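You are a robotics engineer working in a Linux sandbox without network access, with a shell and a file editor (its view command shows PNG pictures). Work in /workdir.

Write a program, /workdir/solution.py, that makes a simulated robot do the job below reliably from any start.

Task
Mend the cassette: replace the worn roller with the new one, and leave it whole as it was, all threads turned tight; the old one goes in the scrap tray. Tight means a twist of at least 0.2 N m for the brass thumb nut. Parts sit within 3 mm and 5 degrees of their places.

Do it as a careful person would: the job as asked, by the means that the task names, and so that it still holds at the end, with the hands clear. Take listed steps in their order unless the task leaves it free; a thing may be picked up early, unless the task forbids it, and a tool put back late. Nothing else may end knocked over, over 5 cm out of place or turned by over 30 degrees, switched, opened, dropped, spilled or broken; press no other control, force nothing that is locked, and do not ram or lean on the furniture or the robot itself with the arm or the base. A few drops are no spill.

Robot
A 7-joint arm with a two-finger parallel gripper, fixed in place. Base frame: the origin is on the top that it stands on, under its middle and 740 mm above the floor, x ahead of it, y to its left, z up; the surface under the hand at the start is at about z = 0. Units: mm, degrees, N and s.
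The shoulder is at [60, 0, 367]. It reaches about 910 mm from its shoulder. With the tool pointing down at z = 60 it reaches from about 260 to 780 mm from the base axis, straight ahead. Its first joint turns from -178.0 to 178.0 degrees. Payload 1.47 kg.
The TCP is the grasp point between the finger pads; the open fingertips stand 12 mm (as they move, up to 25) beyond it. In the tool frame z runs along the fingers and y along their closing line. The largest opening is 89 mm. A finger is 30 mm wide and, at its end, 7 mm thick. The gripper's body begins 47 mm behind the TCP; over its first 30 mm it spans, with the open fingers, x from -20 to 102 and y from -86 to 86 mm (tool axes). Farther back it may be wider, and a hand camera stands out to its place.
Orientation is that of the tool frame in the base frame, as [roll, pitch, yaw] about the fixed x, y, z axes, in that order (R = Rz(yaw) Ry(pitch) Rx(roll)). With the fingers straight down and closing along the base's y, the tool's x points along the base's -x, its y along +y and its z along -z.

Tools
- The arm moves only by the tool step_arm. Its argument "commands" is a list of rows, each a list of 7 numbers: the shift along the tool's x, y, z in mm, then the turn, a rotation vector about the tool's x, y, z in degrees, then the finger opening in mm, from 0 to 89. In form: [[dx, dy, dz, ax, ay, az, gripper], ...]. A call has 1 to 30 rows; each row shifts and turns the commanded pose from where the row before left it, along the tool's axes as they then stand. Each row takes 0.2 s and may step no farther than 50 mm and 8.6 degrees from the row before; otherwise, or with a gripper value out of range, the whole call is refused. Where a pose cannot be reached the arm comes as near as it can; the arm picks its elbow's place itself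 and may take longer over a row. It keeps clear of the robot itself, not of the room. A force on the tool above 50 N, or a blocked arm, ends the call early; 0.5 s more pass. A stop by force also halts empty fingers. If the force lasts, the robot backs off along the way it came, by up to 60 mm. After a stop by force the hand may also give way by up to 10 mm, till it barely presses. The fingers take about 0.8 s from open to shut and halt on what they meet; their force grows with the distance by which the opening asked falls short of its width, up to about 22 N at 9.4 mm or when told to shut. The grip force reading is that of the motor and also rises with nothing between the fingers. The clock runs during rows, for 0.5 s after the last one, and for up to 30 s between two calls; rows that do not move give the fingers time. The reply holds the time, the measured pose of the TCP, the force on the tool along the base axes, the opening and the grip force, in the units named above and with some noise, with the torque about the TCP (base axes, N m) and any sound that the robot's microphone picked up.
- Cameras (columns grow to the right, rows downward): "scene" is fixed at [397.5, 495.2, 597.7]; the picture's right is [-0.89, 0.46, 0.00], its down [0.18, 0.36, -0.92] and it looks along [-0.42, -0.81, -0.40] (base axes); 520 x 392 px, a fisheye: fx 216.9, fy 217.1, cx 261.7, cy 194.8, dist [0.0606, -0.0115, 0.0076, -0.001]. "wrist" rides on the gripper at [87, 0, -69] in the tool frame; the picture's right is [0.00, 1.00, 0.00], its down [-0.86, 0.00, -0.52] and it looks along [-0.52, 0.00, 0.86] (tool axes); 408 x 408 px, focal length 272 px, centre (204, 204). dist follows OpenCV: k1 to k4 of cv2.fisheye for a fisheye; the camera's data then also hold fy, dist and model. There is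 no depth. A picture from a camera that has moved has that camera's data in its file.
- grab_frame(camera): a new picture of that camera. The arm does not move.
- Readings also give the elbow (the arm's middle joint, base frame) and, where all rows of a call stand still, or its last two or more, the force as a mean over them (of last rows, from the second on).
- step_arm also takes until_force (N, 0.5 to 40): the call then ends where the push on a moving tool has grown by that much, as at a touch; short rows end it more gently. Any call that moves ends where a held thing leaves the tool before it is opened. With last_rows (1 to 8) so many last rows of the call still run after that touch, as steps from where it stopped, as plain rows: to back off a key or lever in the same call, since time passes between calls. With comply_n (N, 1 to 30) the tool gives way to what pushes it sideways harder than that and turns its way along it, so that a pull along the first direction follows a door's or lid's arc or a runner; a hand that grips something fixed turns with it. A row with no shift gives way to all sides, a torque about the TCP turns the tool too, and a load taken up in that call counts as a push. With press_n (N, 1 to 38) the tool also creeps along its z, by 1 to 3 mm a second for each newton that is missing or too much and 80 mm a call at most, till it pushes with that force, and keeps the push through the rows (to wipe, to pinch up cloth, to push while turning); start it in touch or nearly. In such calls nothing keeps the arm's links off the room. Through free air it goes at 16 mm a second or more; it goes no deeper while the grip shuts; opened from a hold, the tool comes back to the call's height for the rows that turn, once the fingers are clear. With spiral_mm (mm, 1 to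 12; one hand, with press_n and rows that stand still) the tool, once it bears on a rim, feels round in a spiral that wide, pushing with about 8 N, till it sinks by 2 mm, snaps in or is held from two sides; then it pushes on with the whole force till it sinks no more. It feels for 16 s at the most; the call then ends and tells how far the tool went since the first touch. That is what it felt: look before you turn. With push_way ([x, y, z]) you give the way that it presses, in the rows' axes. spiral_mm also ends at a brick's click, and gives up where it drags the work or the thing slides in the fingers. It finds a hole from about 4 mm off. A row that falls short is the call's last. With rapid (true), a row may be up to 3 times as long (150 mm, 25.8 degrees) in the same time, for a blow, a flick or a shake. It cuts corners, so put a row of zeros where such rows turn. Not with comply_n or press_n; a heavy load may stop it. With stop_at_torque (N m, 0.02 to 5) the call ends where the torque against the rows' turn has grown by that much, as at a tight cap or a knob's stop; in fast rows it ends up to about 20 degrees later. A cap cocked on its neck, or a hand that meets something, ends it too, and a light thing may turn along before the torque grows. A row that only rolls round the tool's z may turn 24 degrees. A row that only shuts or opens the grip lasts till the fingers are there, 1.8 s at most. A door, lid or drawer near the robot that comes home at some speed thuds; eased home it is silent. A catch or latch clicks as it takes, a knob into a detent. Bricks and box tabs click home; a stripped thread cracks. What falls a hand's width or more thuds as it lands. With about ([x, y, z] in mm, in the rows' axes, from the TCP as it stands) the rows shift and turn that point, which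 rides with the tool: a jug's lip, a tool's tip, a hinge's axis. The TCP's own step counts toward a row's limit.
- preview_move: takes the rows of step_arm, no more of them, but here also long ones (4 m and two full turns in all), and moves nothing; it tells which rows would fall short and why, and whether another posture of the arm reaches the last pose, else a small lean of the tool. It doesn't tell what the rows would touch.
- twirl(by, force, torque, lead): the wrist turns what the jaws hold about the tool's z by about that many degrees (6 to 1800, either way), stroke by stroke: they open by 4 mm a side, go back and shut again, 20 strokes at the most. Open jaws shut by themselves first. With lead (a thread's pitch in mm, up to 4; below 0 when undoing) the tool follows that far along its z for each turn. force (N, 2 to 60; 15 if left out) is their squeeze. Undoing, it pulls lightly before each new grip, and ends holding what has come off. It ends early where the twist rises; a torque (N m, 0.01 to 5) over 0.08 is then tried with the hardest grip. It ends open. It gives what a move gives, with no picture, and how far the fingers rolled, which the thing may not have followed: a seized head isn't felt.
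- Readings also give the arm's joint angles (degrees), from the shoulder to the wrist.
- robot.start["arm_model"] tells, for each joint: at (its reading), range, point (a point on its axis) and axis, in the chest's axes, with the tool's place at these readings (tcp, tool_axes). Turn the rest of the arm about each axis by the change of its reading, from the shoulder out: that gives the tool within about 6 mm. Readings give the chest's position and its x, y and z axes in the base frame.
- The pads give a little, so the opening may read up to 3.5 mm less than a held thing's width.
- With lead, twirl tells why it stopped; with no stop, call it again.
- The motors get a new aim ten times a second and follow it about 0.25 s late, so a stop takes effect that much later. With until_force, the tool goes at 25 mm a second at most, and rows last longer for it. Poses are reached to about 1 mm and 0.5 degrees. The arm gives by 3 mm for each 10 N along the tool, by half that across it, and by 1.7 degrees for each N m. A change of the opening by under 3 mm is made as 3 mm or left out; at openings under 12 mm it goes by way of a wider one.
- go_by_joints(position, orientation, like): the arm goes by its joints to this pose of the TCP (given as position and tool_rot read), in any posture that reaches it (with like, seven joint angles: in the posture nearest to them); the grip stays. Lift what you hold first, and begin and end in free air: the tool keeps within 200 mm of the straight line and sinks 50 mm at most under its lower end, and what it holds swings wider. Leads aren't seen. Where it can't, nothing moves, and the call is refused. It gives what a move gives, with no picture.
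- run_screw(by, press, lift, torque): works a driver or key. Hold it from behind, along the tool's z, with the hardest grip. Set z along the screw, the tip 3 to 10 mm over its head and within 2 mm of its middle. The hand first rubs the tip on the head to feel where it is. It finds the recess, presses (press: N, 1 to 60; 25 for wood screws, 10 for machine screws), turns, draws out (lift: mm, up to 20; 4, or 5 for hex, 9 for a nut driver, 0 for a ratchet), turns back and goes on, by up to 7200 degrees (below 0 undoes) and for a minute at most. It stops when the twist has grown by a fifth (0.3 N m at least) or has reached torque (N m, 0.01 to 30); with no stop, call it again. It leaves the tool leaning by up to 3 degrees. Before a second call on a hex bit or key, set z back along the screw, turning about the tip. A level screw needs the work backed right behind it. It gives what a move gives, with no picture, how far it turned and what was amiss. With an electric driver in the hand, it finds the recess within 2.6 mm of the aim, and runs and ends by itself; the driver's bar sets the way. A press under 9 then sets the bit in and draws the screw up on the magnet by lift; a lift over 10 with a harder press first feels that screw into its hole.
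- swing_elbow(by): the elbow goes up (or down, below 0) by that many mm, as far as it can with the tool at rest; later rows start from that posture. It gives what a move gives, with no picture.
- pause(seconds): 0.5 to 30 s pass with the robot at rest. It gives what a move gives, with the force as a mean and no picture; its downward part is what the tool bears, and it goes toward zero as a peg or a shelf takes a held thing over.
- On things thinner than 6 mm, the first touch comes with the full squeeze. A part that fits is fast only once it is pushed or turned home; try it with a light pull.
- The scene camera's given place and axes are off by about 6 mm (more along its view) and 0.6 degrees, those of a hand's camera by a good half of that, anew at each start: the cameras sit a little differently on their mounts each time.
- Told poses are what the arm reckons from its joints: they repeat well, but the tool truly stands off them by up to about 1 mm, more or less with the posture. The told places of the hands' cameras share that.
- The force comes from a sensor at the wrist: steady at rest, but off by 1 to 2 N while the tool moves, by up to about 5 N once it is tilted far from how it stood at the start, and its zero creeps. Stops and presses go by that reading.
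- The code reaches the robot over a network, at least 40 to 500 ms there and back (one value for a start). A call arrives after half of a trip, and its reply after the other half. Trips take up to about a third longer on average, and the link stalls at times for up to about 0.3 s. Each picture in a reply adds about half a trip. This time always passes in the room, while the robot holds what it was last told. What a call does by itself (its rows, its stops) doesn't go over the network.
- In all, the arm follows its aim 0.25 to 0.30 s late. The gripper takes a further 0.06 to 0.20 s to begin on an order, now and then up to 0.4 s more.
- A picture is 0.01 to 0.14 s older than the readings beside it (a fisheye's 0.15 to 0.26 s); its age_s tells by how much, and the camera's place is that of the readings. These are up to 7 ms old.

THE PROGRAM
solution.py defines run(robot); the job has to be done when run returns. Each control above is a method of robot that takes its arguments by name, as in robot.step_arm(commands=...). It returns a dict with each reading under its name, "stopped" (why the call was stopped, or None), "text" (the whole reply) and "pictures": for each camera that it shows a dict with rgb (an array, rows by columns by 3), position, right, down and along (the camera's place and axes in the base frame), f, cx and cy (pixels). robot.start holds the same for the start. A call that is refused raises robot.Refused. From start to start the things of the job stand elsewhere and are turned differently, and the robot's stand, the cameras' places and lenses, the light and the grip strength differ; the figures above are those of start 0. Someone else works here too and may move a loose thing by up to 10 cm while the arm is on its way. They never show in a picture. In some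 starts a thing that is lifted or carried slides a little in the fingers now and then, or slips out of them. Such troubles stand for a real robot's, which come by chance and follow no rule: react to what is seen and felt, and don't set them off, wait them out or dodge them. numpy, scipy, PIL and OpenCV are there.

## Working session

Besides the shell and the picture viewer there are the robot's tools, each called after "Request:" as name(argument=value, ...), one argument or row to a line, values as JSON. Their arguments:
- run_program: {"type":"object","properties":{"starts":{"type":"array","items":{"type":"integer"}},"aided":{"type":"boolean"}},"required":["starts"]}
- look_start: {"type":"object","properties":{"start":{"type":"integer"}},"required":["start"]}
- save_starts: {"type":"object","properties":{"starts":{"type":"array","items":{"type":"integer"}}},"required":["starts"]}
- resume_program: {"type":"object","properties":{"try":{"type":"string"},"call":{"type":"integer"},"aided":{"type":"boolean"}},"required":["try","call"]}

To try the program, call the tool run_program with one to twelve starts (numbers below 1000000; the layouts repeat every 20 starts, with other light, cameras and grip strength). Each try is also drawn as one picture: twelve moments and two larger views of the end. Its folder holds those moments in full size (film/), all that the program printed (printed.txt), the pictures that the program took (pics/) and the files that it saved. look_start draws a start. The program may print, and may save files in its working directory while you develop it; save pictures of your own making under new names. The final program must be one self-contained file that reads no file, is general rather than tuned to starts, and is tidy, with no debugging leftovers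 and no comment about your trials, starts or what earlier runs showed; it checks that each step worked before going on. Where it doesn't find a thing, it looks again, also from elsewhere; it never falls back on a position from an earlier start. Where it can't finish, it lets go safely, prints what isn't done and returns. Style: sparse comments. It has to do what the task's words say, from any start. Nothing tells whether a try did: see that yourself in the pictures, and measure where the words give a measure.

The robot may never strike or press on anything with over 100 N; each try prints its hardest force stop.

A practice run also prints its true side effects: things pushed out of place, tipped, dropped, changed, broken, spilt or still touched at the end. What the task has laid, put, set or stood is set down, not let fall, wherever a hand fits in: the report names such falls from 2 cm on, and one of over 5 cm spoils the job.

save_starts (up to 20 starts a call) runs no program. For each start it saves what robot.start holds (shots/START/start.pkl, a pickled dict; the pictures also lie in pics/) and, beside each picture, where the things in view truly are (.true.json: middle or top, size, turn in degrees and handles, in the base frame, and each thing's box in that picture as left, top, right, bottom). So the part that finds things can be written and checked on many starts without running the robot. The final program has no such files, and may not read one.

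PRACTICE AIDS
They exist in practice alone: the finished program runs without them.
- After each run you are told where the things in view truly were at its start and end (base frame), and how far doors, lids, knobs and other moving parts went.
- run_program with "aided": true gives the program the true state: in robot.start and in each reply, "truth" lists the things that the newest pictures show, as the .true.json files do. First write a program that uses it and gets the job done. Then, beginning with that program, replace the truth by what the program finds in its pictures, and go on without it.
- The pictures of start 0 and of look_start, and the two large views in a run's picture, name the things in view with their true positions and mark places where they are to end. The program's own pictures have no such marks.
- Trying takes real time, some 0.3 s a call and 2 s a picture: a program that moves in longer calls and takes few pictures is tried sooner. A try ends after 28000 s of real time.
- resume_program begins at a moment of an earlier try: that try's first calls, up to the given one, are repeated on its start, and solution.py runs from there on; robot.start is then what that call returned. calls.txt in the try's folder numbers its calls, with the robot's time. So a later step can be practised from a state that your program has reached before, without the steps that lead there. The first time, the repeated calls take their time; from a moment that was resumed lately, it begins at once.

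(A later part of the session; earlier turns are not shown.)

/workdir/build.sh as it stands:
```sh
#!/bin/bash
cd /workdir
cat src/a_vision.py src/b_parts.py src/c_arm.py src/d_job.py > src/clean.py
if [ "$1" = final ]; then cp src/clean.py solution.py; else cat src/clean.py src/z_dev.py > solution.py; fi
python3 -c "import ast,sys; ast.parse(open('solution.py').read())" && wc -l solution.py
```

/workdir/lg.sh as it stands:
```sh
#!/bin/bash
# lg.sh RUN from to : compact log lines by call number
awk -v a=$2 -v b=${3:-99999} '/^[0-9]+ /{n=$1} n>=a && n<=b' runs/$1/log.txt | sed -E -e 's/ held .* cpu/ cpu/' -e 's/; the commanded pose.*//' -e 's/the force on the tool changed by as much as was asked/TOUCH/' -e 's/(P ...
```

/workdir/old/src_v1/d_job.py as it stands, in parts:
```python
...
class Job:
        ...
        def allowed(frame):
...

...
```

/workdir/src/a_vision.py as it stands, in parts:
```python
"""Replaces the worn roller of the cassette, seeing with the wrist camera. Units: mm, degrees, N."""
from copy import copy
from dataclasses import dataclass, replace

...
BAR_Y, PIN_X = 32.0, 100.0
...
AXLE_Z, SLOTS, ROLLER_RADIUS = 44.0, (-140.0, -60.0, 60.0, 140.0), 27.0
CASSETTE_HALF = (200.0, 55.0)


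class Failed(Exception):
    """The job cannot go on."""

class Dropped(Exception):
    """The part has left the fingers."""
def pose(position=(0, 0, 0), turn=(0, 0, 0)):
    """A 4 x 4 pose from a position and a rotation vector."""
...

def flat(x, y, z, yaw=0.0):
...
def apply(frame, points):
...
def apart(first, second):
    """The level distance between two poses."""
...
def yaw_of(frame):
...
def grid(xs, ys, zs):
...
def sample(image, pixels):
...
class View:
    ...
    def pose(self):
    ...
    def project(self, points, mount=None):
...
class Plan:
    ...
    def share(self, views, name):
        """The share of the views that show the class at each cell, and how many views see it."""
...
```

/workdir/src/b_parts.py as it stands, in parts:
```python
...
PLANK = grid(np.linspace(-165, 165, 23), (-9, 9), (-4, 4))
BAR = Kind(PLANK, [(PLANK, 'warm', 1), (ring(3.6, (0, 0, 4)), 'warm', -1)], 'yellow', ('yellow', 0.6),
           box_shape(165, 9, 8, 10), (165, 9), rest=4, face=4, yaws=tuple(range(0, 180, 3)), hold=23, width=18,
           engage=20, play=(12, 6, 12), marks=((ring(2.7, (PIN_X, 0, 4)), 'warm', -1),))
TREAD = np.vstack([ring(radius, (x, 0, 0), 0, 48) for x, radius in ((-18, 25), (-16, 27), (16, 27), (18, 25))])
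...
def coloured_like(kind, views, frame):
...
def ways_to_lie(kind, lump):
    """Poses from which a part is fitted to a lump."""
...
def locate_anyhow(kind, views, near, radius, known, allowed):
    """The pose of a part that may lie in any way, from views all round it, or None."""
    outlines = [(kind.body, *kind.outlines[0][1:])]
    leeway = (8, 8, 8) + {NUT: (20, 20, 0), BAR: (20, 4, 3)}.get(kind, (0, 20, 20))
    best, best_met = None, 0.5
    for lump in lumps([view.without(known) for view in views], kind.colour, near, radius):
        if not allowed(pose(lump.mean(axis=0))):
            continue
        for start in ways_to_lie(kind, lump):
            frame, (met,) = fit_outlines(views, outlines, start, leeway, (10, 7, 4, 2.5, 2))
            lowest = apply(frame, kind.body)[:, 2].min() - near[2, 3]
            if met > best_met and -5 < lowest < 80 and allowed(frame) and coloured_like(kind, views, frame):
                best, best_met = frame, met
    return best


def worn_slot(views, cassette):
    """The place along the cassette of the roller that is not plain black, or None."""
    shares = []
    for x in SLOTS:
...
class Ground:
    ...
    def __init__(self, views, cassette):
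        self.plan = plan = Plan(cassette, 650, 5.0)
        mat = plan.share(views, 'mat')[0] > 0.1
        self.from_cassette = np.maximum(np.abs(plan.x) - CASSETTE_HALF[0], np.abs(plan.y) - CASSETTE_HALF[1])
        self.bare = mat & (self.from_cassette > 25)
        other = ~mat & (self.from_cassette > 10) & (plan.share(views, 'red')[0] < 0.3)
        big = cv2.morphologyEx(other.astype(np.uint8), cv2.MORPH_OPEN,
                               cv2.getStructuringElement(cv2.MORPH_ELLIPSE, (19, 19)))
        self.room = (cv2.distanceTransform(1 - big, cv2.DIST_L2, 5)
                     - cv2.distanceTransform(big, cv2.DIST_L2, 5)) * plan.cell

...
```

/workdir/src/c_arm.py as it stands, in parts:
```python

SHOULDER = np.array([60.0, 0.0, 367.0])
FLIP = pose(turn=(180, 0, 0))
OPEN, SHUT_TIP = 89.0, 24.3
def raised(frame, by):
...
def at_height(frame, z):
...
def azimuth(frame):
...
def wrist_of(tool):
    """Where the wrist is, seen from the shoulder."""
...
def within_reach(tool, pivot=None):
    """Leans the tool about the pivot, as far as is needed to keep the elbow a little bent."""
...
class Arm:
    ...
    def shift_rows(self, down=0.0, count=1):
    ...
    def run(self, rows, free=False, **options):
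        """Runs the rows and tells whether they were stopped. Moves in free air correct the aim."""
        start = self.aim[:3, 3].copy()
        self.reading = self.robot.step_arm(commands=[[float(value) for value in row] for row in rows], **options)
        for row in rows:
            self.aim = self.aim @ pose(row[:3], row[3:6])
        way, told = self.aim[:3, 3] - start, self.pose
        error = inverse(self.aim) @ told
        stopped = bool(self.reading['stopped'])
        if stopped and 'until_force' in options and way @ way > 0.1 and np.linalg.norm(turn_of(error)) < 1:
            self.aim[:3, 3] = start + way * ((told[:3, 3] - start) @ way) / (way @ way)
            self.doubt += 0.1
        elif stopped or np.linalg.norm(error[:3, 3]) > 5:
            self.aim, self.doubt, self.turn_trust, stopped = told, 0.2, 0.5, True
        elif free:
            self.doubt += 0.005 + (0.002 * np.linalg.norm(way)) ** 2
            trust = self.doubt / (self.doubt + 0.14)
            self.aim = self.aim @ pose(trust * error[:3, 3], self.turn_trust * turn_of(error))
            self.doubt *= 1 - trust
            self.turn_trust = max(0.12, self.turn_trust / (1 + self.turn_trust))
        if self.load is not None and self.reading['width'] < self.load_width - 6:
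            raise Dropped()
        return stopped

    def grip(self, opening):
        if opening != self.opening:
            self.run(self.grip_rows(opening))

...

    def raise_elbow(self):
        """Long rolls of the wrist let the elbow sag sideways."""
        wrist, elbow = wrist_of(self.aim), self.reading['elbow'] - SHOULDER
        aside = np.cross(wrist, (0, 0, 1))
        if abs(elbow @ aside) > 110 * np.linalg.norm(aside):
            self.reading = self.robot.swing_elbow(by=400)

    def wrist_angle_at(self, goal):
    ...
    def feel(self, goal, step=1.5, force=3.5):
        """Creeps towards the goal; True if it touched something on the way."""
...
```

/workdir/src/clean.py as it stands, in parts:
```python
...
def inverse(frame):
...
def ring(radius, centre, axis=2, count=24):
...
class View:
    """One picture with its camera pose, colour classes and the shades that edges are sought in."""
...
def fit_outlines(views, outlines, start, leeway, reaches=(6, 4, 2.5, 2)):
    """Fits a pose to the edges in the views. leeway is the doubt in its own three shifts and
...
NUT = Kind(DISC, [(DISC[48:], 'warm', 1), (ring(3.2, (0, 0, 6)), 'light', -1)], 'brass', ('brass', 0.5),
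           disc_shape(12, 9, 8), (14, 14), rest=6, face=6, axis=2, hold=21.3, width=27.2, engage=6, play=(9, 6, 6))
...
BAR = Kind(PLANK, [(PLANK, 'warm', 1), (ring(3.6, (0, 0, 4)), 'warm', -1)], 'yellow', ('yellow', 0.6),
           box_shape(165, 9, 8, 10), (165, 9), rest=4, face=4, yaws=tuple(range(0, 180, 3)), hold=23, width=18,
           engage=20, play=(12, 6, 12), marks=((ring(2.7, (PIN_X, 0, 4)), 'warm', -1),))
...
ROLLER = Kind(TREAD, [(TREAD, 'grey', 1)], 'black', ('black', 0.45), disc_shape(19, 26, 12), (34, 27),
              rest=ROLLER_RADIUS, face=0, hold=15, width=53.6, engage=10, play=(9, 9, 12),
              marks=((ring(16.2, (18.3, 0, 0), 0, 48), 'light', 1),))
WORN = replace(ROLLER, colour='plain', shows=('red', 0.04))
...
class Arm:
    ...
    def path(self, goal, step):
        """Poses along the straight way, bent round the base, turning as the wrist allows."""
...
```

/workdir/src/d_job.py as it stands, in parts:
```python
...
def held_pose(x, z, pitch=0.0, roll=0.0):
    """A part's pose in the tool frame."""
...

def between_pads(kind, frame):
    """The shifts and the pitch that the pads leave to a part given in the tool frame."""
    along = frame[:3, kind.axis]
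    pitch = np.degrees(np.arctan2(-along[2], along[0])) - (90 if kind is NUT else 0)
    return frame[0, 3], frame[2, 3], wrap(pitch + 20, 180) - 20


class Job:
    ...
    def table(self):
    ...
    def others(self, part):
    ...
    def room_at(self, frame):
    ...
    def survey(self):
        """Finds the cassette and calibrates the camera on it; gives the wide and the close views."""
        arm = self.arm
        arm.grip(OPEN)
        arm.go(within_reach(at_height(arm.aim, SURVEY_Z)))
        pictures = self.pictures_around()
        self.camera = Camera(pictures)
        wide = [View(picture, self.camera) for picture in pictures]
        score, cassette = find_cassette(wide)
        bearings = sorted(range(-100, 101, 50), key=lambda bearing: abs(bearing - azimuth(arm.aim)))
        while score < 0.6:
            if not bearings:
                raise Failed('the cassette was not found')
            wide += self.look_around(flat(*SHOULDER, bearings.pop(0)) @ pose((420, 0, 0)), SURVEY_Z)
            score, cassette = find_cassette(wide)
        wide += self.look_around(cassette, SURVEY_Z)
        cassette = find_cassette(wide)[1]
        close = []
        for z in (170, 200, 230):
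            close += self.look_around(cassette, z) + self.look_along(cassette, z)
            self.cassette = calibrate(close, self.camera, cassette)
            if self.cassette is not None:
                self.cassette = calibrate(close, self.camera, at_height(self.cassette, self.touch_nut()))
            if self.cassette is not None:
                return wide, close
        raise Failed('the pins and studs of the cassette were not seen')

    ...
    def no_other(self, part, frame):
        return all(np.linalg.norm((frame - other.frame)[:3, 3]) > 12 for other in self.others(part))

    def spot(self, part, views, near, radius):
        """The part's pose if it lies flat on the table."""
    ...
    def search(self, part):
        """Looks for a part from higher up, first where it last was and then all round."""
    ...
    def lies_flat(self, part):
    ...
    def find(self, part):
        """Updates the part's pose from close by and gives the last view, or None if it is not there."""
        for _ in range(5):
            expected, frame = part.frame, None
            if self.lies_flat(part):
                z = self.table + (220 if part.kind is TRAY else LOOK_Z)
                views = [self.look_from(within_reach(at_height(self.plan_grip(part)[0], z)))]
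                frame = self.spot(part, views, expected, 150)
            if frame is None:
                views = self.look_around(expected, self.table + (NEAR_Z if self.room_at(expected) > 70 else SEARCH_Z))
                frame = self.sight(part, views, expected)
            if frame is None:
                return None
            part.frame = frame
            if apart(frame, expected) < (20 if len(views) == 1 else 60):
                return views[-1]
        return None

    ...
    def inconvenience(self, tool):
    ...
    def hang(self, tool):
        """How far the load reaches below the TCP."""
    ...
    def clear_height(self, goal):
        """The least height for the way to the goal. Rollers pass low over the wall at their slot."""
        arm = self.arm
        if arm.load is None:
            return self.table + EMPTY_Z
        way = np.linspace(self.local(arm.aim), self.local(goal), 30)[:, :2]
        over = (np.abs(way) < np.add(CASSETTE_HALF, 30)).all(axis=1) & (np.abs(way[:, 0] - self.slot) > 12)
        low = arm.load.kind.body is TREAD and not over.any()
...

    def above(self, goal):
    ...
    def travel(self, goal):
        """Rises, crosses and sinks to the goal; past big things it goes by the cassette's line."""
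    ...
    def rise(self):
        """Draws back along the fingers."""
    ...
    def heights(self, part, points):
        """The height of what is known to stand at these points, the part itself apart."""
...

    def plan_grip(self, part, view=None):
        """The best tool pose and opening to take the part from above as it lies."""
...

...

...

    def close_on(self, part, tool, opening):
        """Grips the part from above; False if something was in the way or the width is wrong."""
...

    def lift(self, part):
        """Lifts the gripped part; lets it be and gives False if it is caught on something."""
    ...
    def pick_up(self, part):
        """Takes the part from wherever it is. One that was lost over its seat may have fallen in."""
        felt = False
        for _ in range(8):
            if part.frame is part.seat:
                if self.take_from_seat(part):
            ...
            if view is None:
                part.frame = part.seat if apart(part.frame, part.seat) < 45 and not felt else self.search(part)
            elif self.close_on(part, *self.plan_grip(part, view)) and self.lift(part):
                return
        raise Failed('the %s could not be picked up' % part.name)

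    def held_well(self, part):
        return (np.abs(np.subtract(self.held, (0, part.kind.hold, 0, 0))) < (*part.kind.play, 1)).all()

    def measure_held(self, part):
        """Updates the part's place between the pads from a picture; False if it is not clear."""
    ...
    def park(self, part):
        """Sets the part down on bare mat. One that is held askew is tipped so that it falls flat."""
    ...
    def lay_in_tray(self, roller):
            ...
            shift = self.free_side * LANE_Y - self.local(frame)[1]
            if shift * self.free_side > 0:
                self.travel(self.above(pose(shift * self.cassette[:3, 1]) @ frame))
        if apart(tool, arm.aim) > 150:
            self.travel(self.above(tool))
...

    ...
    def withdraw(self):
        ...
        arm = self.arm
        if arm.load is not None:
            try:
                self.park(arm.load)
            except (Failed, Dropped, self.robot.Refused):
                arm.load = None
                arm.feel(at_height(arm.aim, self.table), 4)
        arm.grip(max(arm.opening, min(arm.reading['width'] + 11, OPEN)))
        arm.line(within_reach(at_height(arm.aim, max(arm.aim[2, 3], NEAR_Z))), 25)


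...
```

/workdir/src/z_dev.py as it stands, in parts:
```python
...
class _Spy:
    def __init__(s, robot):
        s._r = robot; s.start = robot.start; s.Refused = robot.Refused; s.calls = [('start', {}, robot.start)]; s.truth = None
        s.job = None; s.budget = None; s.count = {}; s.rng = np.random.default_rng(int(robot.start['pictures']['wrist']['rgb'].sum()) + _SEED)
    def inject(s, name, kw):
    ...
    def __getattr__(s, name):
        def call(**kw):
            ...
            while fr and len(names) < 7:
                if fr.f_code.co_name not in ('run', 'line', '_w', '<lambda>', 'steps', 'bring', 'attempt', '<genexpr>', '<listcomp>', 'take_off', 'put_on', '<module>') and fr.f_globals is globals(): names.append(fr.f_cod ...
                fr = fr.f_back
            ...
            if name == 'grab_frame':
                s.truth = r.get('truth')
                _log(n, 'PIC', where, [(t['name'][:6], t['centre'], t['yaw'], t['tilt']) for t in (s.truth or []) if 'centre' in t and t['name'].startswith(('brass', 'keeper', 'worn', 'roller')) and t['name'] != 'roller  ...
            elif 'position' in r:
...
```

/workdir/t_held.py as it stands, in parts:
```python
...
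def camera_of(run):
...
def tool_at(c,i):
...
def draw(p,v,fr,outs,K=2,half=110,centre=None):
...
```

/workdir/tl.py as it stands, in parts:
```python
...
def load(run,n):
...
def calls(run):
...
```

```bash
cd /workdir
cat > t_held3.py <<'E'
from t_held import *
import os
KIND={'thumb nut':NUT,'keeper bar':BAR,'worn roller':WORN,'new roller':ROLLER}
def collect(runs):
    data=[]
    for run in runs:
        try: c,log,cam,cas=camera_of(run)
        except Exception as e: print(run,e); continue
        for k,l in enumerate(log):
            if 'PIC picture<measure_held' in l:
                i=int(l.split()[0]); name=re.search(r'\((.*?)\)',log[k+1]).group(1)
                data.append(dict(run=run,i=i,name=name,pic=c[i][2]['pictures']['wrist'],tool=tool_at(c,i),cam=cam,truth=c[i][2].get('truth'),ok='True' in log[k+1]))
    return data
if __name__=='__main__':
    old=pickle.load(open('tmp/held3.pkl','rb')) if os.path.exists('tmp/held3.pkl') else []
    data=old+collect([r for r in sys.argv[1:] if r not in {d['run'] for d in old}])
    pickle.dump(data,open('tmp/held3.pkl','wb')); print(len(data))
E
python3 t_held3.py $(ls runs | grep -E '^01[346]_')
python3 - <<'E'
from t_held3 import *
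data=[d for d in pickle.load(open('tmp/held3.pkl','rb')) if d['name']=='keeper bar']
ims=[]
for d in data:
    v=View(d['pic'],d['cam'],np.zeros_like(d['cam'].fingers))
    outs=BAR.outlines+list(BAR.marks)+[(ring(3.6,(0,0,4)),'light',-1)]
    fr,met=fit_outlines([v],outs[:3],d['tool']@held_pose(0,23),(3,1,3,0,3,1),(9,6,4,2.5,2))
    fr2,met2=fit_outlines([v],[outs[0],outs[3],outs[2]],d['tool']@held_pose(0,23),(3,1,3,0,3,1),(9,6,4,2.5,2))
    print(d['run'],d['i'],d['ok'],np.array(between_pads(BAR,inverse(d['tool'])@fr)),met,np.array(between_pads(BAR,inverse(d['tool'])@fr2)),met2)
    if (d['run'],d['i']) in (('016_start10',129),('016_start6',128),('016_start10',116)): ims.append(draw(d['pic'],v,fr,outs[:3],K=2,half=200,centre=(204,204))[:, 200:600])
cv2.imwrite('tmp/m.png',np.hstack(ims))
E
```

```text
134
013_start12 116 True [ 0.89 22.43  0.15] [0.93 0.83 0.  ] [ 0.48 22.41  0.18] [0.91 1.   0.  ]
013_start12 128 True [ 0.27 22.94 -0.16] [0.93 0.61 0.  ] [-0.1  22.72 -0.35] [0.94 1.   0.  ]
013_start19 115 False [ 0.68 22.61  0.26] [0.97 0.56 0.  ] [-0.16 22.6   0.24] [0.94 1.   0.  ]
013_start19 127 True [ 0.44 21.57  0.32] [0.93 0.67 0.  ] [-0.37 21.59  0.33] [0.9 1.  0. ]
014_start0 115 True [ 1.54 22.05  0.3 ] [0.96 0.78 0.  ] [ 1.27 22.08  0.33] [0.96 0.88 0.  ]
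014_start0 127 True [ 1.32 21.93 -0.13] [0.96 0.78 0.  ] [ 0.86 21.95 -0.11] [0.96 0.88 0.  ]
014_start0 215 True [ 1.01 21.67  0.21] [0.93 0.67 0.  ] [ 0.09 21.95  0.39] [0.96 1.   0.  ]
014_start0 231 True [ 0.9  21.69 -0.18] [0.95 0.76 0.  ] [ 0.53 21.66 -0.17] [0.95 0.88 0.  ]
014_start10 115 False [-0.71 24.11  0.46] [0.92 0.53 0.33] [-1.5  24.21  0.51] [0.92 0.94 1.  ]
014_start10 127 False [-0.83 22.75  0.28] [0.93 0.41 0.5 ] [-1.51 22.9   0.4 ] [0.93 0.71 1.  ]
014_start10 193 False [ 0.25 22.68  0.08] [0.88 0.47 0.  ] [-0.26 22.71  0.09] [0.9 1.  0. ]
014_start10 194 False [ 0.24 22.71  0.15] [0.93 0.47 0.  ] [-0.27 22.74  0.16] [0.93 1.   0.  ]
014_start10 210 False [-0.05 22.45  0.11] [0.95 0.47 0.  ] [-0.94 22.65  0.23] [0.92 1.   0.33]
014_start10 211 False [-0.11 22.45  0.03] [0.87 0.47 0.  ] [-1.39 22.75  0.19] [0.95 0.94 0.67]
014_start10 227 False [ 0.28 23.37  0.03] [0.93 0.47 0.  ] [-0.58 23.53  0.12] [0.93 1.   0.17]
014_start10 228 False [ 0.53 23.33  0.12] [0.91 0.47 0.  ] [-0.28 23.47  0.17] [0.94 1.   0.17]
014_start10 246 False [ 0.63 22.5  -0.19] [0.92 0.53 0.  ] [ 0.09 22.51 -0.18] [0.93 1.   0.  ]
014_start10 247 False [ 0.16 22.63 -0.16] [0.93 0.47 0.  ] [-0.27 22.54 -0.24] [0.93 1.   0.  ]
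014_start10 277 False [ 1.31 22.36  0.06] [0.92 0.53 0.  ] [ 0.89 22.29 -0.01] [0.92 1.   0.  ]
014_start10 278 False [ 1.15 23.    0.08] [0.94 0.53 0.  ] [ 0.79 22.92  0.03] [0.93 1.   0.  ]
014_start10 296 False [ 0.9  23.39  0.12] [0.93 0.53 0.  ] [ 0.31 23.35  0.11] [0.92 1.   0.  ]
014_start10 297 False [ 0.63 23.33  0.2 ] [0.92 0.59 0.  ] [ 0.11 23.17  0.09] [0.91 1.   0.  ]
014_start12 116 True [ 0.16 22.57 -0.03] [0.93 0.5  0.  ] [-0.47 22.55 -0.04] [0.93 1.   0.  ]
014_start12 128 True [-0.9  22.89 -0.15] [0.95 0.72 0.  ] [-0.77 22.84 -0.14] [0.97 1.   0.  ]
014_start15 118 True [ 0.9  23.76  0.05] [0.91 0.68 0.  ] [ 0.29 23.77  0.13] [0.96 1.   0.  ]
014_start15 130 False [ 1.43 22.77  0.27] [0.95 0.47 0.  ] [ 0.87 22.93  0.5 ] [0.93 1.   0.  ]
014_start15 208 False [ 0.3  21.97  0.23] [0.93 0.47 0.  ] [-0.11 21.88  0.13] [0.89 1.   0.  ]
014_start15 209 False [ 0.32 21.95  0.19] [0.97 0.5  0.  ] [-0.09 21.98  0.23] [0.97 1.   0.  ]
014_start15 225 False [-0.05 22.25  0.15] [0.97 0.63 0.  ] [-0.44 22.23  0.12] [0.97 1.   0.  ]
014_start15 226 False [-0.29 22.51  0.36] [0.93 0.58 0.  ] [-0.54 22.23  0.14] [0.96 1.   0.  ]
014_start15 242 False [ 0.3  23.3   0.19] [0.96 0.5  0.  ] [-0.   23.26  0.14] [0.94 1.   0.  ]
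014_start15 243 False [ 0.57 23.35  0.22] [0.96 0.47 0.  ] [ 0.28 23.29  0.18] [0.96 1.   0.  ]
014_start15 261 False [ 0.73 21.96  0.28] [0.9  0.63 0.  ] [ 0.19 22.14  0.44] [0.97 1.   0.  ]
014_start15 262 True [ 0.51 21.89  0.31] [0.94 0.63 0.  ] [ 0.16 21.85  0.27] [0.95 1.   0.  ]
014_start15 280 False [ 0.98 21.71  0.37] [0.89 0.58 0.  ] [ 0.65 21.61  0.28] [0.96 1.   0.  ]
014_start15 281 False [ 0.75 21.67  0.43] [0.91 0.58 0.  ] [ 0.41 21.57  0.33] [0.9 1.  0. ]
014_start15 300 False [ 1.03 21.88  0.16] [0.97 0.58 0.  ] [ 0.66 21.85  0.15] [0.92 1.   0.  ]
014_start15 301 False [ 0.87 21.82  0.1 ] [0.95 0.58 0.  ] [ 0.47 21.83  0.14] [0.96 1.   0.  ]
014_start19 115 False [ 0.43 23.37 -0.07] [0.94 0.56 0.  ] [-0.44 23.37 -0.08] [0.92 1.   0.  ]
014_start19 127 False [ 0.01 23.1  -0.15] [0.93 0.61 0.  ] [-0.79 23.02 -0.21] [0.96 1.   0.  ]
014_start19 176 True [ 0.6  22.98 -0.16] [0.97 0.61 0.  ] [-0.01 22.95 -0.26] [0.92 1.   0.  ]
014_start19 192 False [ 0.28 22.61  0.12] [0.95 0.56 0.  ] [-0.41 22.64  0.16] [0.94 1.   0.  ]
014_start19 193 False [ 0.11 22.97  0.11] [0.93 0.56 0.  ] [-0.72 23.1   0.2 ] [0.92 1.   0.  ]
014_start19 209 True [ 0.13 22.29  0.12] [0.94 0.72 0.  ] [-0.52 22.31  0.18] [0.94 1.   0.  ]
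014_start2 115 True [ 1.75 21.76 -0.06] [0.94 0.83 0.  ] [ 1.37 21.84 -0.04] [0.92 0.83 0.  ]
014_start2 127 True [ 0.99 21.71 -0.16] [0.92 0.56 0.  ] [ 0.78 21.75 -0.18] [0.94 0.83 0.  ]
014_start6 135 True [ 1.52 22.8  -0.43] [0.94 0.82 0.  ] [ 0.91 23.02 -0.23] [0.93 0.88 0.  ]
014_start6 147 True [ 1.23 21.57 -0.04] [0.97 0.94 0.  ] [ 0.57 21.6   0.06] [0.97 0.82 0.  ]
016_start10 116 False [-1.11 23.11  0.24] [0.89 0.18 0.67] [-1.3  23.46  0.5 ] [0.87 1.   1.  ]
016_start10 129 False [-0.12 22.09  0.31] [0.92 0.47 0.  ] [-1.53 22.39  0.46] [0.89 0.82 1.  ]
016_start2 112 True [ 1.38 22.31 -0.09] [0.95 0.67 0.  ] [ 1.19 22.23 -0.17] [0.95 0.89 0.  ]
016_start2 125 True [ 1.72 21.7  -0.  ] [0.95 0.72 0.  ] [ 1.57 21.58 -0.12] [0.91 0.83 0.  ]
016_start6 115 True [ 1.06 21.71  0.18] [0.91 0.53 0.  ] [ 0.51 21.64  0.12] [0.93 1.   0.  ]
016_start6 128 False [ 1.38 21.02  0.13] [0.92 0.35 0.  ] [ 1.02 20.5  -0.37] [0.92 1.   0.  ]
```

View /workdir/tmp/m.png

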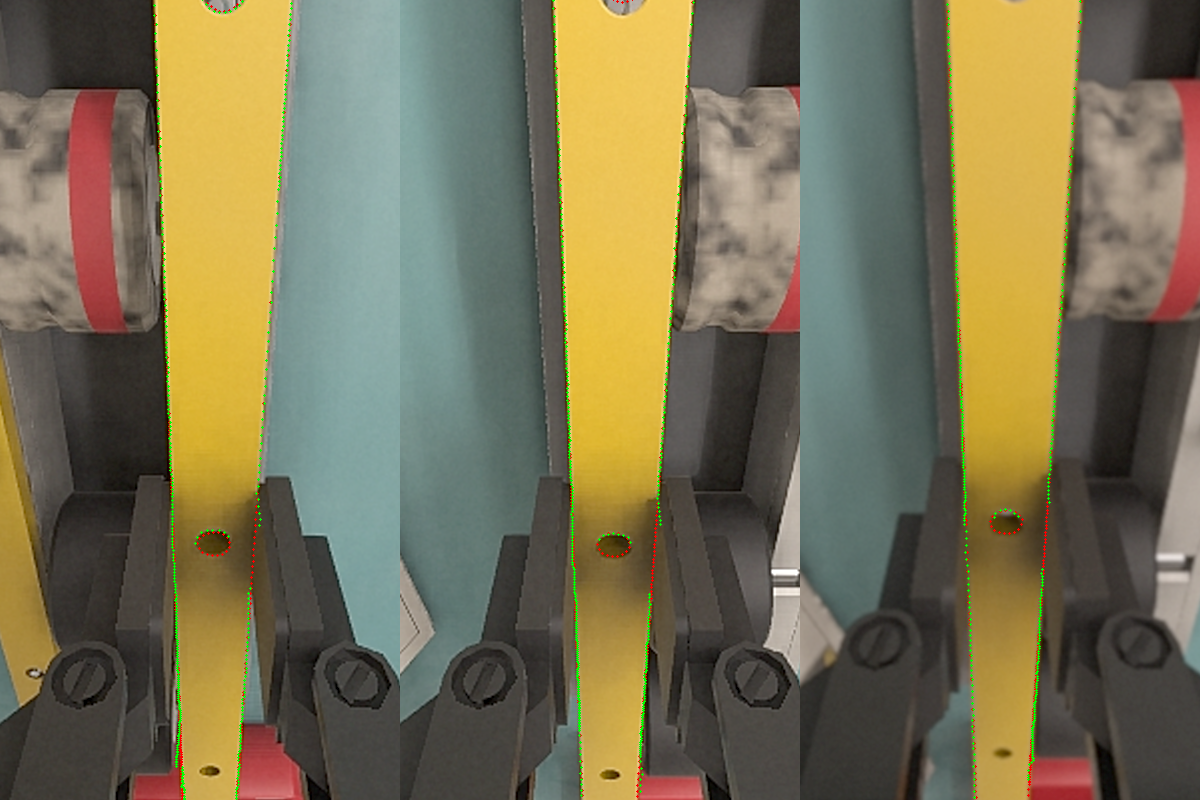

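```bash
cd /workdir; cp -r src old/src_v2; python3 - <<'E'
import re
def sub(f,a,b,n=1):
    s=open(f).read(); assert s.count(a)>=1,(f,a); assert n!=1 or s.count(a)==1,(f,a,s.count(a)); open(f,'w').write(s.replace(a,b))
B='src/b_parts.py'; C='src/c_arm.py'; D='src/d_job.py'; A='src/a_vision.py'
sub(A,"CASSETTE_HALF = (200.0, 55.0)\n","CASSETTE_HALF = (200.0, 55.0)\n\n# The robot stands on a raised plate that overhangs the table.\nSHOULDER, STAND_HALF = np.array([60.0, 0.0, 367.0]), (142.0, 222.0)\n")
sub(C,"SHOULDER = np.array([60.0, 0.0, 367.0])\n","")
sub(B,"(ring(3.6, (0, 0, 4)), 'warm', -1)]","(ring(3.6, (0, 0, 4)), 'light', -1)]")
sub(B,"play=(12, 6, 12), marks=((ring(2.7, (PIN_X, 0, 4)), 'warm', -1),))","play=(12, 6, 12))")
sub(B,"""        mat = plan.share(views, 'mat')[0] > 0.1
""","""        stand = (np.abs(plan.points[..., :2]) < STAND_HALF).all(axis=2)
        mat = (plan.share(views, 'mat')[0] > 0.1) & ~stand
""")
sub(B,"""                               cv2.getStructuringElement(cv2.MORPH_ELLIPSE, (19, 19)))
""","""                               cv2.getStructuringElement(cv2.MORPH_ELLIPSE, (19, 19))) | stand
""")
sub(B,"""        for start in ways_to_lie(kind, lump):
            frame, (met,) = fit_outlines(views, outlines, start, leeway, (10, 7, 4, 2.5, 2))
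            lowest = apply(frame, kind.body)[:, 2].min() - near[2, 3]
            if met > best_met and -5 < lowest < 80 and allowed(frame) and coloured_like(kind, views, frame):
                best, best_met = frame, met
    return best
""","""        for start in ways_to_lie(kind, lump):
            frame, (met,) = fit_outlines(views, outlines, start, leeway, (10, 7, 4, 2.5, 2))
            lowest = apply(frame, kind.body)[:, 2].min() - near[2, 3]
            if met > best_met and -5 < lowest < 80 and allowed(frame) and coloured_like(kind, views, frame):
                best, best_met = frame, met
    if best is None:
        return None
    level = flat(*best[:2, 3], near[2, 3] + kind.rest, yaw_of(best))
    level, (met,) = fit_outlines(views, outlines, level, (3, 3, 0.05, 0, 0, 0 if kind is NUT else 5))
    return level if met > best_met - 0.07 else best
""")
sub(C,"""        if self.load is not None and self.reading['width'] < self.load_width - 6:
            raise Dropped()
        return stopped
""","""        if self.load is not None and self.reading['width'] < self.load_width - 6:
            self.reading = self.robot.step_arm(commands=self.shift_rows(0, 3))
            if self.reading['width'] < 4:
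                raise Dropped()
            self.load_width = self.reading['width']
        return stopped
""")
sub(C,"""    def raise_elbow(self):
        \"\"\"Long rolls of the wrist let the elbow sag sideways.\"\"\"
        wrist, elbow = wrist_of(self.aim), self.reading['elbow'] - SHOULDER
        aside = np.cross(wrist, (0, 0, 1))
        if abs(elbow @ aside) > 110 * np.linalg.norm(aside):
            self.reading = self.robot.swing_elbow(by=400)
""","""    def raise_elbow(self, slack=110.0):
        \"\"\"Long rolls of the wrist let the elbow sag sideways.\"\"\"
        wrist, elbow = wrist_of(self.aim), self.reading['elbow'] - SHOULDER
        aside = np.cross(wrist, (0, 0, 1))
        if abs(elbow @ aside) > slack * np.linalg.norm(aside) and abs(self.reading['joint angles'][2]) < 90:
            self.reading = self.robot.swing_elbow(by=400)

    def untwist(self):
        \"\"\"They also wind the upper arm against the first joint. Needs free air round the hand.\"\"\"
        self.raise_elbow(70)
        like = np.array(self.reading['joint angles'], float)
        if abs(like[2]) > 22:
            like[[0, 2, 4]] = azimuth(self.aim), 0, 0
            with suppress(self.robot.Refused):
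                self.reading = self.robot.go_by_joints(position=self.reading['position'],
                                                       orientation=self.reading['tool_rot'], like=like.tolist())
                self.aim, self.doubt, self.turn_trust = self.pose, 0.2, 0.5
""")
sub(A,"from copy import copy\n","from contextlib import suppress\nfrom copy import copy\n")
sub(D,"""            if arm.load is None:
                arm.raise_elbow()
""","""            if arm.load is None:
                arm.untwist()
""")
sub(D,"""        return all(np.linalg.norm((frame - other.frame)[:3, 3]) > 12 for other in self.others(part))
""","""        return all(np.linalg.norm((frame - other.frame)[:3, 3]) > 12
                   for other in self.others(part) if other.kind.body is part.kind.body)
""")
s=open(D).read()
a=s.index("    def plan_grip("); b=s.index("    def close_on(")
s=s[:a]+'''    def blockage(self, part, tool, opening):
        """How far above this pose the fingers would be held up."""
        points = apply(tool, finger_points(opening))
        return max((self.heights(part, points) - points[:, 2]).max(), 0.0)

    def plan_grip(self, part, frame, view=None):
        """The best tool pose and opening to take the part from above when it lies so."""
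        kind = part.kind
        along = frame[:3, kind.axis]
        headings = np.degrees(np.arctan2(along[1], along[0])) + np.array([0, 180])
        if abs(along[2]) > 0.96:
            headings = yaw_of(self.cassette) + np.arange(0, 360, 15)
        shifts = np.array([0, 1, -1, 2, -2]) * (30 if kind is BAR else 4)

        def cost(option):
            tool, opening, shift = option
            unknown = 0.0
            if view is not None and self.lies_flat(part):
                feet = apply(tool, grid((-15, -5, 5, 15), (-1, 1), 0) * (1, opening / 2 + 4, 0))
                feet[:, 2] = self.table + 4
                unknown = sample(view.mask['thing'], view.project(feet)[None]).sum()
            camera_down = between_pads(kind, inverse(tool) @ frame)[2] > 20
            return (60 * min(self.blockage(part, tool, opening), 12) + 12 * unknown + 150 * camera_down
                    + 25 * (shift != 0) + 0.5 * abs(shift) - 5 * opening + self.inconvenience(tool))

        options = []
        for heading in headings:
            for shift in shifts:
                middle = (frame if kind is BAR else flat(*frame[:3, 3], heading)) @ pose((shift, 0, 0))
                tool = flat(*middle[:3, 3], heading) @ inverse(held_pose(0, kind.hold))
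                options += [(tool, kind.width + slack, shift) for slack in (12, 5)]
        tool, opening, _ = min(options, key=cost)
        return within_reach(tool, frame), opening

    def drag(self, part):
        """Draws the part under the shut fingertips to where there is room to grip it."""
        arm, body = self.arm, part.body

        def cost(shift):
            climb = (self.heights(part, body + shift) - np.maximum(self.heights(part, body), body[:, 2].min())).max()
            left = self.blockage(part, *self.plan_grip(part, pose(shift) @ part.frame))
            return max(climb, 0) + left - 0.01 * self.room_at(pose(shift) @ part.frame) + 0.02 * np.linalg.norm(shift)

        ways = ring(1, 0, count=8) @ self.cassette[:3, :3].T
        shift = min((length * way for length in (12, 32) for way in ways), key=cost)
        top = flat(*part.frame[:2, 3], body[:, 2].max() + SHUT_TIP, yaw_of(self.cassette))
        tool = min((top @ flat(*offset, turn) @ FLIP for offset in grid((0, -12, 12), (0, -12, 12), 0)
                    for turn in range(0, 360, 90)),
                   key=lambda tool: 60 * self.blockage(part, tool, 0) + 5 * apart(tool, top) + self.inconvenience(tool))
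        arm.grip(0)
        self.travel(self.above(tool))
        if arm.feel(raised(tool, 10), 5, 5) or arm.feel(raised(tool, -8), 2, 3):
            arm.run([[*shift @ arm.aim[:3, :3] / 8, 0, 0, 0, 0]] * 8, press_n=4)
            arm.aim, part.frame = arm.pose, pose(shift) @ part.frame
        self.rise()

'''+s[b:]
open(D,'w').write(s)
sub(D,"self.plan_grip(part)[0]","self.plan_grip(part, expected)[0]")
sub(D,"""        felt = False
        for _ in range(8):
""","""        felt, misses = False, 0
        for _ in range(10):
""")
sub(D,"""                part.frame = part.seat if apart(part.frame, part.seat) < 45 and not felt else self.search(part)
            elif self.close_on(part, *self.plan_grip(part, view)) and self.lift(part):
                return
""","""                part.frame = part.seat if apart(part.frame, part.seat) < 45 and not felt else self.search(part)
                continue
            grip = self.plan_grip(part, part.frame, view)
            if misses == 2 or (misses == 0 and self.blockage(part, *grip) > 5):
                self.drag(part)
            elif self.close_on(part, *grip) and self.lift(part):
                return
            misses = (misses + 1) % 3
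""")
sub(D,"""def between_pads(""",'''def finger_points(opening):
    """Points on the underside of the fingers and their links, in the tool frame."""
    pad, link = opening / 2, 40 + 0.3 * opening
    ys = np.arange(pad, link + 22, 4)
    zs = np.interp(ys, (pad + 8, pad + 15, pad + 16, min(pad + 24, link - 1), link, link + 22),
                   (SHUT_TIP, 10, -20, -28, -35, -45))
    return np.array([(x, side * y, z) for x in range(-15, 16, 6) for side in (-1, 1) for y, z in zip(ys, zs)])


def between_pads(''')
sub(D,"""            if shift * self.free_side > 0:
                self.travel(self.above(pose(shift * self.cassette[:3, 1]) @ frame))
""","""            lane = pose(shift * self.cassette[:3, 1]) @ frame
            if shift * self.free_side > 0 and self.room_at(lane) > 70:
                self.travel(self.above(lane))
""")
sub(D,"""        arm = self.arm
        tool = at_height(tool, floor + self.hang(tool))
        touched = arm.feel(raised(tool, 15), 5) or arm.feel(raised(tool, -10))
        if not touched or arm.pose[2, 3] - tool[2, 3] > 7:
""","""        arm = self.arm
        doubt = 7 if self.measure_held(part) else 20
        tool = at_height(tool, floor + self.hang(tool))
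        touched = arm.feel(raised(tool, doubt + 8), 5) or arm.feel(raised(tool, -doubt - 3))
        if not touched or arm.pose[2, 3] - tool[2, 3] > doubt:
""")
sub(D,"""        if arm.load is not None:
            try:
                self.park(arm.load)
            except (Failed, Dropped, self.robot.Refused):
                arm.load = None
                arm.feel(at_height(arm.aim, self.table), 4)
        arm.grip(""","""        with suppress(Failed, Dropped, self.robot.Refused):
            if arm.load is not None:
                self.park(arm.load)
        with suppress(Dropped):
            if arm.load is not None:
                arm.feel(at_height(arm.aim, self.table), 4)
        arm.load = None
        arm.grip(""")
Z='src/z_dev.py'
sub(Z,"('run', 'line', '_w',","('run', 'line', '_w', '_arun2', '_sight2', '_put_on2', 'take_from_seat', 'look_over',")
sub(Z,"""                s.truth = r.get('truth')
""","""                s.truth = r.get('truth'); s.truths = (s.truths + [s.truth or []])[-4:]
""")
sub(Z,"s.truth = None\n","s.truth = None; s.truths = []\n")
E
python3 - <<'E'
import pickle
c=pickle.load(open('/workdir/runs/016_start6/calls.pkl','rb'))
print([(i,len(r.get('truth') or [])) for i,(n,_,r) in enumerate(c) if n=='grab_frame'][:40])
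print(c[141][2]['text'][:300], c[141][2]['taken'])
E
```

```text
[(3, 12), (5, 12), (7, 12), (9, 12), (13, 11), (15, 11), (17, 11), (19, 11), (23, 13), (25, 13), (27, 13), (29, 13), (31, 13), (33, 13), (68, 13), (101, 13), (115, 13), (128, 13), (135, 0), (137, 0), (139, 0), (141, 0), (152, 0), (154, 0), (156, 0), (158, 0), (169, 0), (171, 0), (173, 0), (175, 0), (186, 0), (188, 0), (190, 0), (192, 0), (203, 0), (205, 0), (207, 0), (209, 0), (220, 0), (222, 0)]
taken 
```

```bash
cd /workdir; ./build.sh; cd src; python3 -c "import clean"
```

```text
1487 solution.py
```

Request:
run_program(
  starts=[2,5,6,10],
  aided=true,
)

```text
start 2: the program ran to its end; ended at 346 s after 166 calls; force stops 0; side effects: none; picture: runs/018_start2/film.png
truly, at the start (base frame, mm): roller middle [537.0, 283.0, 44.0], turned -135.0 degrees; roller middle [481.0, 226.0, 44.0], turned -135.0 degrees; roller middle [417.0, -76.0, 27.0], turned 37.0 degrees; roller middle [339.0, 85.0, 44.0], turned -135.0 degrees; keeper bar middle [416.0, 206.0, 54.0], turned -135.0 degrees; keeper bar middle [461.0, 161.0, 54.0], turned -135.0 degrees; brass thumb nut middle [416.0, 206.0, 64.0], turned -135.0 degrees; brass thumb nut middle [461.0, 161.0, 64.0], turned -135.0 degrees; worn roller middle [396.0, 141.0, 44.0], turned -135.0 degrees; scrap tray top [636.0, 410.0, 4.0], turned -135.0 degrees; leaflet middle [652.0, 30.0, 133.0], turned -131.0 degrees; scrap tray middle [636.0, 410.0, 20.0], turned -135.0 degrees; roller stand middle [205.0, 7.0, 20.0], turned -135.0 degrees
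truly, at the end (base frame, mm): roller middle [537.0, 283.0, 44.0], turned -135.0 degrees; roller middle [481.0, 226.0, 44.0], turned -135.0 degrees; roller middle [417.0, -76.0, 27.0], turned 37.0 degrees; roller middle [339.0, 85.0, 44.0], turned -135.0 degrees; keeper bar middle [319.0, 304.0, 4.0], turned -135.0 degrees; keeper bar middle [353.0, 267.0, 4.0], turned -135.0 degrees; brass thumb nut middle [278.0, 343.0, 6.0], turned -18.0 degrees; brass thumb nut middle [320.0, 386.0, 6.0], turned -10.0 degrees; worn roller middle [634.0, 408.0, 31.0], turned -135.0 degrees; scrap tray top [637.0, 410.0, 4.0], turned -135.0 degrees; roller stand middle [205.0, 7.0, 20.0], turned -135.0 degrees
Stopped: the arm could not get where it had to. Not done: put in the new roller; put back the keeper bars; screw on the thumb nuts; check the cassette.

start 5: the program ran to its end; ended at 1150 s after 605 calls; force stops 0; side effects: cassette nut0 on the floor; picture: runs/018_start5/film.png
truly, at the start (base frame, mm): roller middle [280.0, 480.0, 44.0], turned -90.0 degrees; roller middle [280.0, 400.0, 44.0], turned -90.0 degrees; roller middle [380.0, 356.0, 27.0], turned 173.0 degrees; roller middle [280.0, 200.0, 44.0], turned -90.0 degrees; keeper bar middle [248.0, 340.0, 54.0], turned -90.0 degrees; keeper bar middle [312.0, 340.0, 54.0], turned -90.0 degrees; brass thumb nut middle [248.0, 340.0, 64.0], turned -90.0 degrees; brass thumb nut middle [312.0, 340.0, 64.0], turned -90.0 degrees; worn roller middle [280.0, 280.0, 44.0], turned -90.0 degrees; scrap tray top [260.0, 640.0, 4.0], turned -90.0 degrees
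truly, at the end (base frame, mm): roller middle [280.0, 480.0, 44.0], turned -90.0 degrees; roller middle [280.0, 400.0, 44.0], turned -90.0 degrees; roller middle [279.0, 281.0, 44.0], turned -90.0 degrees; roller middle [280.0, 200.0, 44.0], turned -90.0 degrees; keeper bar middle [248.0, 341.0, 54.0], turned -90.0 degrees; keeper bar middle [312.0, 341.0, 54.0], turned -90.0 degrees; worn roller middle [256.0, 638.0, 31.0], turned -90.0 degrees; scrap tray top [260.0, 641.0, 4.0], turned -90.0 degrees; leaflet middle [580.0, 364.0, 133.0], turned -88.0 degrees
Stopped: the arm could not get where it had to. Not done: screw on the thumb nuts; check the cassette.

start 6: the program ran to its end; ended at 841 s after 462 calls; force stops 0; side effects: none; picture: runs/018_start6/film.png
truly, at the start (base frame, mm): roller middle [220.0, 330.0, 44.0], turned 0.0 degrees; roller middle [300.0, 330.0, 44.0], turned 0.0 degrees; roller middle [546.0, 444.0, 27.0], turned -134.0 degrees; roller middle [500.0, 330.0, 44.0], turned 0.0 degrees; keeper bar middle [360.0, 298.0, 54.0], turned 0.0 degrees; keeper bar middle [360.0, 362.0, 54.0], turned 0.0 degrees; brass thumb nut middle [360.0, 298.0, 64.0], turned 0.0 degrees; brass thumb nut middle [360.0, 362.0, 64.0], turned 0.0 degrees; worn roller middle [420.0, 330.0, 44.0], turned 0.0 degrees; scrap tray top [60.0, 310.0, 4.0], turned 0.0 degrees; scrap tray middle [60.0, 310.0, 20.0], turned 0.0 degrees; leaflet middle [240.0, 555.0, 133.0], turned 17.0 degrees
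truly, at the end (base frame, mm): 
Stopped: the thumb nut could not be brought to its place. Not done: screw on the thumb nuts; check the cassette.

start 10: the program ran to its end; ended at 739 s after 369 calls; force stops 0; side effects: none; picture: runs/018_start10/film.png
truly, at the start (base frame, mm): roller middle [220.0, 330.0, 44.0], turned 0.0 degrees; roller middle [300.0, 330.0, 44.0], turned 0.0 degrees; roller middle [658.0, 433.0, 27.0], turned 95.0 degrees; roller middle [500.0, 330.0, 44.0], turned 0.0 degrees; keeper bar middle [360.0, 298.0, 54.0], turned 0.0 degrees; keeper bar middle [360.0, 362.0, 54.0], turned 0.0 degrees; brass thumb nut middle [360.0, 298.0, 64.0], turned 0.0 degrees; brass thumb nut middle [360.0, 362.0, 64.0], turned 0.0 degrees; worn roller middle [420.0, 330.0, 44.0], turned 0.0 degrees; scrap tray top [60.0, 310.0, 4.0], turned 0.0 degrees; scrap tray middle [60.0, 310.0, 20.0], turned 0.0 degrees; leaflet middle [405.0, 574.0, 133.0], turned 9.0 degrees
truly, at the end (base frame, mm): roller middle [220.0, 330.0, 44.0], turned 0.0 degrees; roller middle [300.0, 330.0, 44.0], turned 0.0 degrees; roller middle [420.0, 330.0, 44.0], turned 0.0 degrees; roller middle [500.0, 330.0, 44.0], turned 0.0 degrees; keeper bar middle [360.0, 298.0, 54.0], turned 0.0 degrees; keeper bar middle [360.0, 362.0, 54.0], turned 0.0 degrees; brass thumb nut middle [360.0, 298.0, 64.0], turned 9.0 degrees; brass thumb nut middle [360.0, 362.0, 64.0], turned 48.0 degrees; worn roller middle [60.0, 312.0, 31.0], turned 0.0 degrees; scrap tray top [60.0, 310.0, 4.0], turned 0.0 degrees; leaflet middle [405.0, 574.0, 133.0], turned 9.0 degrees; roller stand middle [650.0, 290.0, 20.0], turned 0.0 degrees; scrap tray middle [60.0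, 310.0, 20.0], turned 0.0 degrees
Done. Twists: 0.31 and 0.31 N m.
```

```bash
cd /workdir; W=190 ./lg.sh 018_start2 155 166; echo; grep -n "left the tool\|## \(attempt\|sight\|search\|drag\|screw_on\|insert\|unscrew\)" runs/018_start5/log.txt | sed -E 's/ held .* cpu/ cpu/' | cut -c1-170
```

```text
155 t328 grip<let_go<lower<lay_in_tray<scrap 1 [634.8, 408.8, 46.6] [-179.8, 0.0, -45.3] F [-0.33, -0.25, -0.01] M 0.0 w 64.8 0.0 j [41, 73, -12, 48, 13, 59, 75] 
156 t329 go<rise<let_go<lower<lay_in_tray<scrap 2 [634.1, 408.0, 122.2] [179.8, 0.1, -45.3] F [-0.1, -0.1, -0.3] M 0.01 w 64.8 0.0 j [41, 64, -12, 51, 12, 65, 75] 
  ## lower (worn roller) -> True cpu 0.0
  ## attempt (worn roller) -> True cpu 0.1
157 t331 grip<look_from<find<tray_is_filled<scrap 1 [634.1, 408.3, 122.9] [179.9, 0.1, -45.3] F [-0.23, -0.07, -0.22] M 0.01 w 88.8 0.0 j [41, 64, -12, 51, 12, 65, 75] 
158 t332 go<travel<look_from<find<tray_is_filled<scrap 3 [634.6, 408.1, 221.5] [179.9, 0.1, -45.3] F [-0.3, -0.1, -0.1] M 0.02 w 88.8 0.0 j [40, 59, -13, 44, 11, 77, 76] 
159 t336 go<travel<look_from<find<tray_is_filled<scrap 13 [634.2, 408.8, 221.7] [179.9, 0.0, 45.1] F [-0.5, -0.2, 0.2] M 0.01 w 88.8 0.1 j [35, 58, 0, 45, -1, 76, -9] 
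160 PIC look_from<find<tray_is_filled<scrap
  ## spot (tray) -> <[636.5 409.9  20.6] y45.1> cpu 0.1
  ## tray_is_filled () -> True cpu 0.1
161 t341 go<travel<look_from<find 20 [66.3, -167.1, 221.4] [179.7, -0.3, 1.7] F [-0.6, 0.4, -0.1] M 0.01 w 88.8 0.1 j [-27, -109, -56, 173, -58, 112, -34] 
162 t342 go<travel<look_from<find 2 [66.2, -166.9, 220.4] [179.9, 0.0, 1.8] F [-0.6, -0.1, 0.2] M 0.01 w 88.8 0.0 j [-27, -109, -56, 173, -58, 112, -34] 
163 t343 raise_elbow<go<travel<look_from<find 0 [66.2, -166.9, 220.5] [179.9, 0.0, 1.8] F [-0.3, 0.1, 0.1] M 0.01 w 88.8 0.0 j [-27, -109, -56, 173, -58, 112, -34] 
164 t344 go<travel<look_from<find 2 [66.1, -167.0, 219.2] [180.0, 0.0, 1.8] F [-0.5, -0.2, 0.2] M 0.01 w 88.8 0.0 j [-27, -109, -56, 174, -58, 112, -34] 
165 t345 raise_elbow<go<travel<look_from<find 0 [66.1, -167.0, 219.3] [179.9, 0.0, 1.8] F [-0.5, -0.1, 0.0] M 0.01 w 88.8 0.1 j [-27, -109, -56, 174, -58, 112, -34] 
  ## attempt (new roller) RAISED Failed('the arm could not get where it had to')
166 t346 withdraw 1 [66.1, -167.0, 219.3] [179.9, 0.0, 1.8] F [-0.47, -0.15, 0.2] M 0.01 w 88.8 0.0 j [-27, -109, -56, 174, -58, 112, -34] 

73:66 t146 feel<lift<unscrew<pick_up 4 [247.4, 339.2, 104.3] [-179.9, -0.1, -134.8] F [0.1, 0.2, -0.2] M 0.0 w 0.0 20.4 j [22, 15, 35, 145, -23, 23, -146] stopped in row 
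76:  ## unscrew (thumb nut) RAISED Dropped()
79:  ## attempt (thumb nut) -> False cpu 0.1
92:  ## sight (thumb nut) -> <[247.4 339.4  74.6] y-179.7 X[-0.84 -0.   -0.54] Z[-0.54 -0.06  0.84]> cpu 0.5
118:  ## sight (thumb nut) -> <[248.4 339.8  75.6] y0.0 X[ 0.86  0.   -0.51] Z[0.51 0.01 0.86]> cpu 0.5
134:114 t225 feel<lower<park 13 [38.2, 370.2, 56.9] [-179.8, -30.9, 0.0] F [1.9, -1.3, -0.4] M 0.12 w 0.0 23.1 j [96, 25, 8, 137, -57, 41, 155] stopped in row 13: the hel
139:  ## attempt (thumb nut) -> False cpu 1.3
151:  ## sight (thumb nut) -> <[103.6 373.2   6.5] y0.2> cpu 0.4
160:135 t262 go<rise<lift<pick_up 4 [103.7, 373.3, 109.4] [-180.0, -0.1, 89.9] F [0.0, -0.1, -0.1] M 0.02 w 0.0 21.9 j [89, 10, -5, 148, 2, 21, -8] stopped in row 4: the 
165:  ## attempt (thumb nut) -> False cpu 0.6
176:  ## sight (thumb nut) -> <[ 98.3 375.8   5.7] y-0.8 X[ 0.98 -0.01  0.19] Z[-0.19 -0.14  0.97]> cpu 0.4
197:  ## attempt (thumb nut) -> True cpu 1.0
227:  ## unscrew (thumb nut) -> True cpu 0.1
238:  ## attempt (thumb nut) -> True cpu 0.2
259:  ## attempt (keeper bar) -> True cpu 0.1
279:  ## attempt (keeper bar) -> True cpu 0.1
309:  ## attempt (worn roller) -> True cpu 0.1
333:  ## insert (new roller) -> True cpu 0.0
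336:  ## attempt (new roller) -> True cpu 0.1
355:  ## insert (keeper bar) -> True cpu 0.1
358:  ## attempt (keeper bar) -> True cpu 0.5
377:  ## insert (keeper bar) -> True cpu 0.1
380:  ## attempt (keeper bar) -> True cpu 0.6
399:  ## insert (thumb nut) -> True cpu 0.0
452:  ## screw_on (thumb nut) -> True cpu 0.2
453:  ## attempt (thumb nut) -> True cpu 0.5
472:  ## insert (thumb nut) -> False cpu 0.2
473:  ## screw_on (thumb nut) -> False cpu 0.2
484:  ## attempt (thumb nut) -> False cpu 0.9
502:  ## insert (thumb nut) -> False cpu 0.2
503:  ## screw_on (thumb nut) -> False cpu 0.2
514:  ## attempt (thumb nut) -> False cpu 0.9
547:  ## insert (thumb nut) -> False cpu 0.2
548:  ## screw_on (thumb nut) -> False cpu 0.2
559:  ## attempt (thumb nut) -> False cpu 1.1
576:  ## insert (thumb nut) -> False cpu 0.2
577:  ## screw_on (thumb nut) -> False cpu 0.2
588:  ## attempt (thumb nut) -> False cpu 0.7
605:  ## insert (thumb nut) -> False cpu 0.2
606:  ## screw_on (thumb nut) -> False cpu 0.2
618:  ## attempt (thumb nut) -> False cpu 0.6
633:488 t989 go<travel<insert<screw_on 9 [51.4, 377.5, 109.1] [179.9, 0.0, 90.0] F [-0.1, 0.0, 0.4] M 0.03 w 0.0 23.0 j [84, 10, 5, 148, -3, 21, 3] stopped in row 1: the 
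635:  ## insert (thumb nut) RAISED Dropped()
636:  ## screw_on (thumb nut) RAISED Dropped()
639:  ## attempt (thumb nut) -> False cpu 0.3
650:  ## sight (thumb nut) -> None cpu 0.3
663:  ## sight (thumb nut) -> None cpu 0.0
677:  ## sight (thumb nut) -> None cpu 0.0
690:  ## sight (thumb nut) -> None cpu 0.0
703:  ## sight (thumb nut) -> None cpu 0.0
716:  ## sight (thumb nut) -> None cpu 0.0
729:  ## sight (thumb nut) -> None cpu 0.0
742:  ## sight (thumb nut) -> None cpu 0.1
755:  ## sight (thumb nut) -> None cpu 0.0
768:  ## sight (thumb nut) -> None cpu 0.0
780:  ## search (thumb nut) -> <[725.4 850.2   6.5] y0.0> cpu 1.6
784:  ## attempt (thumb nut) RAISED Failed('the arm could not get where it had to')
```

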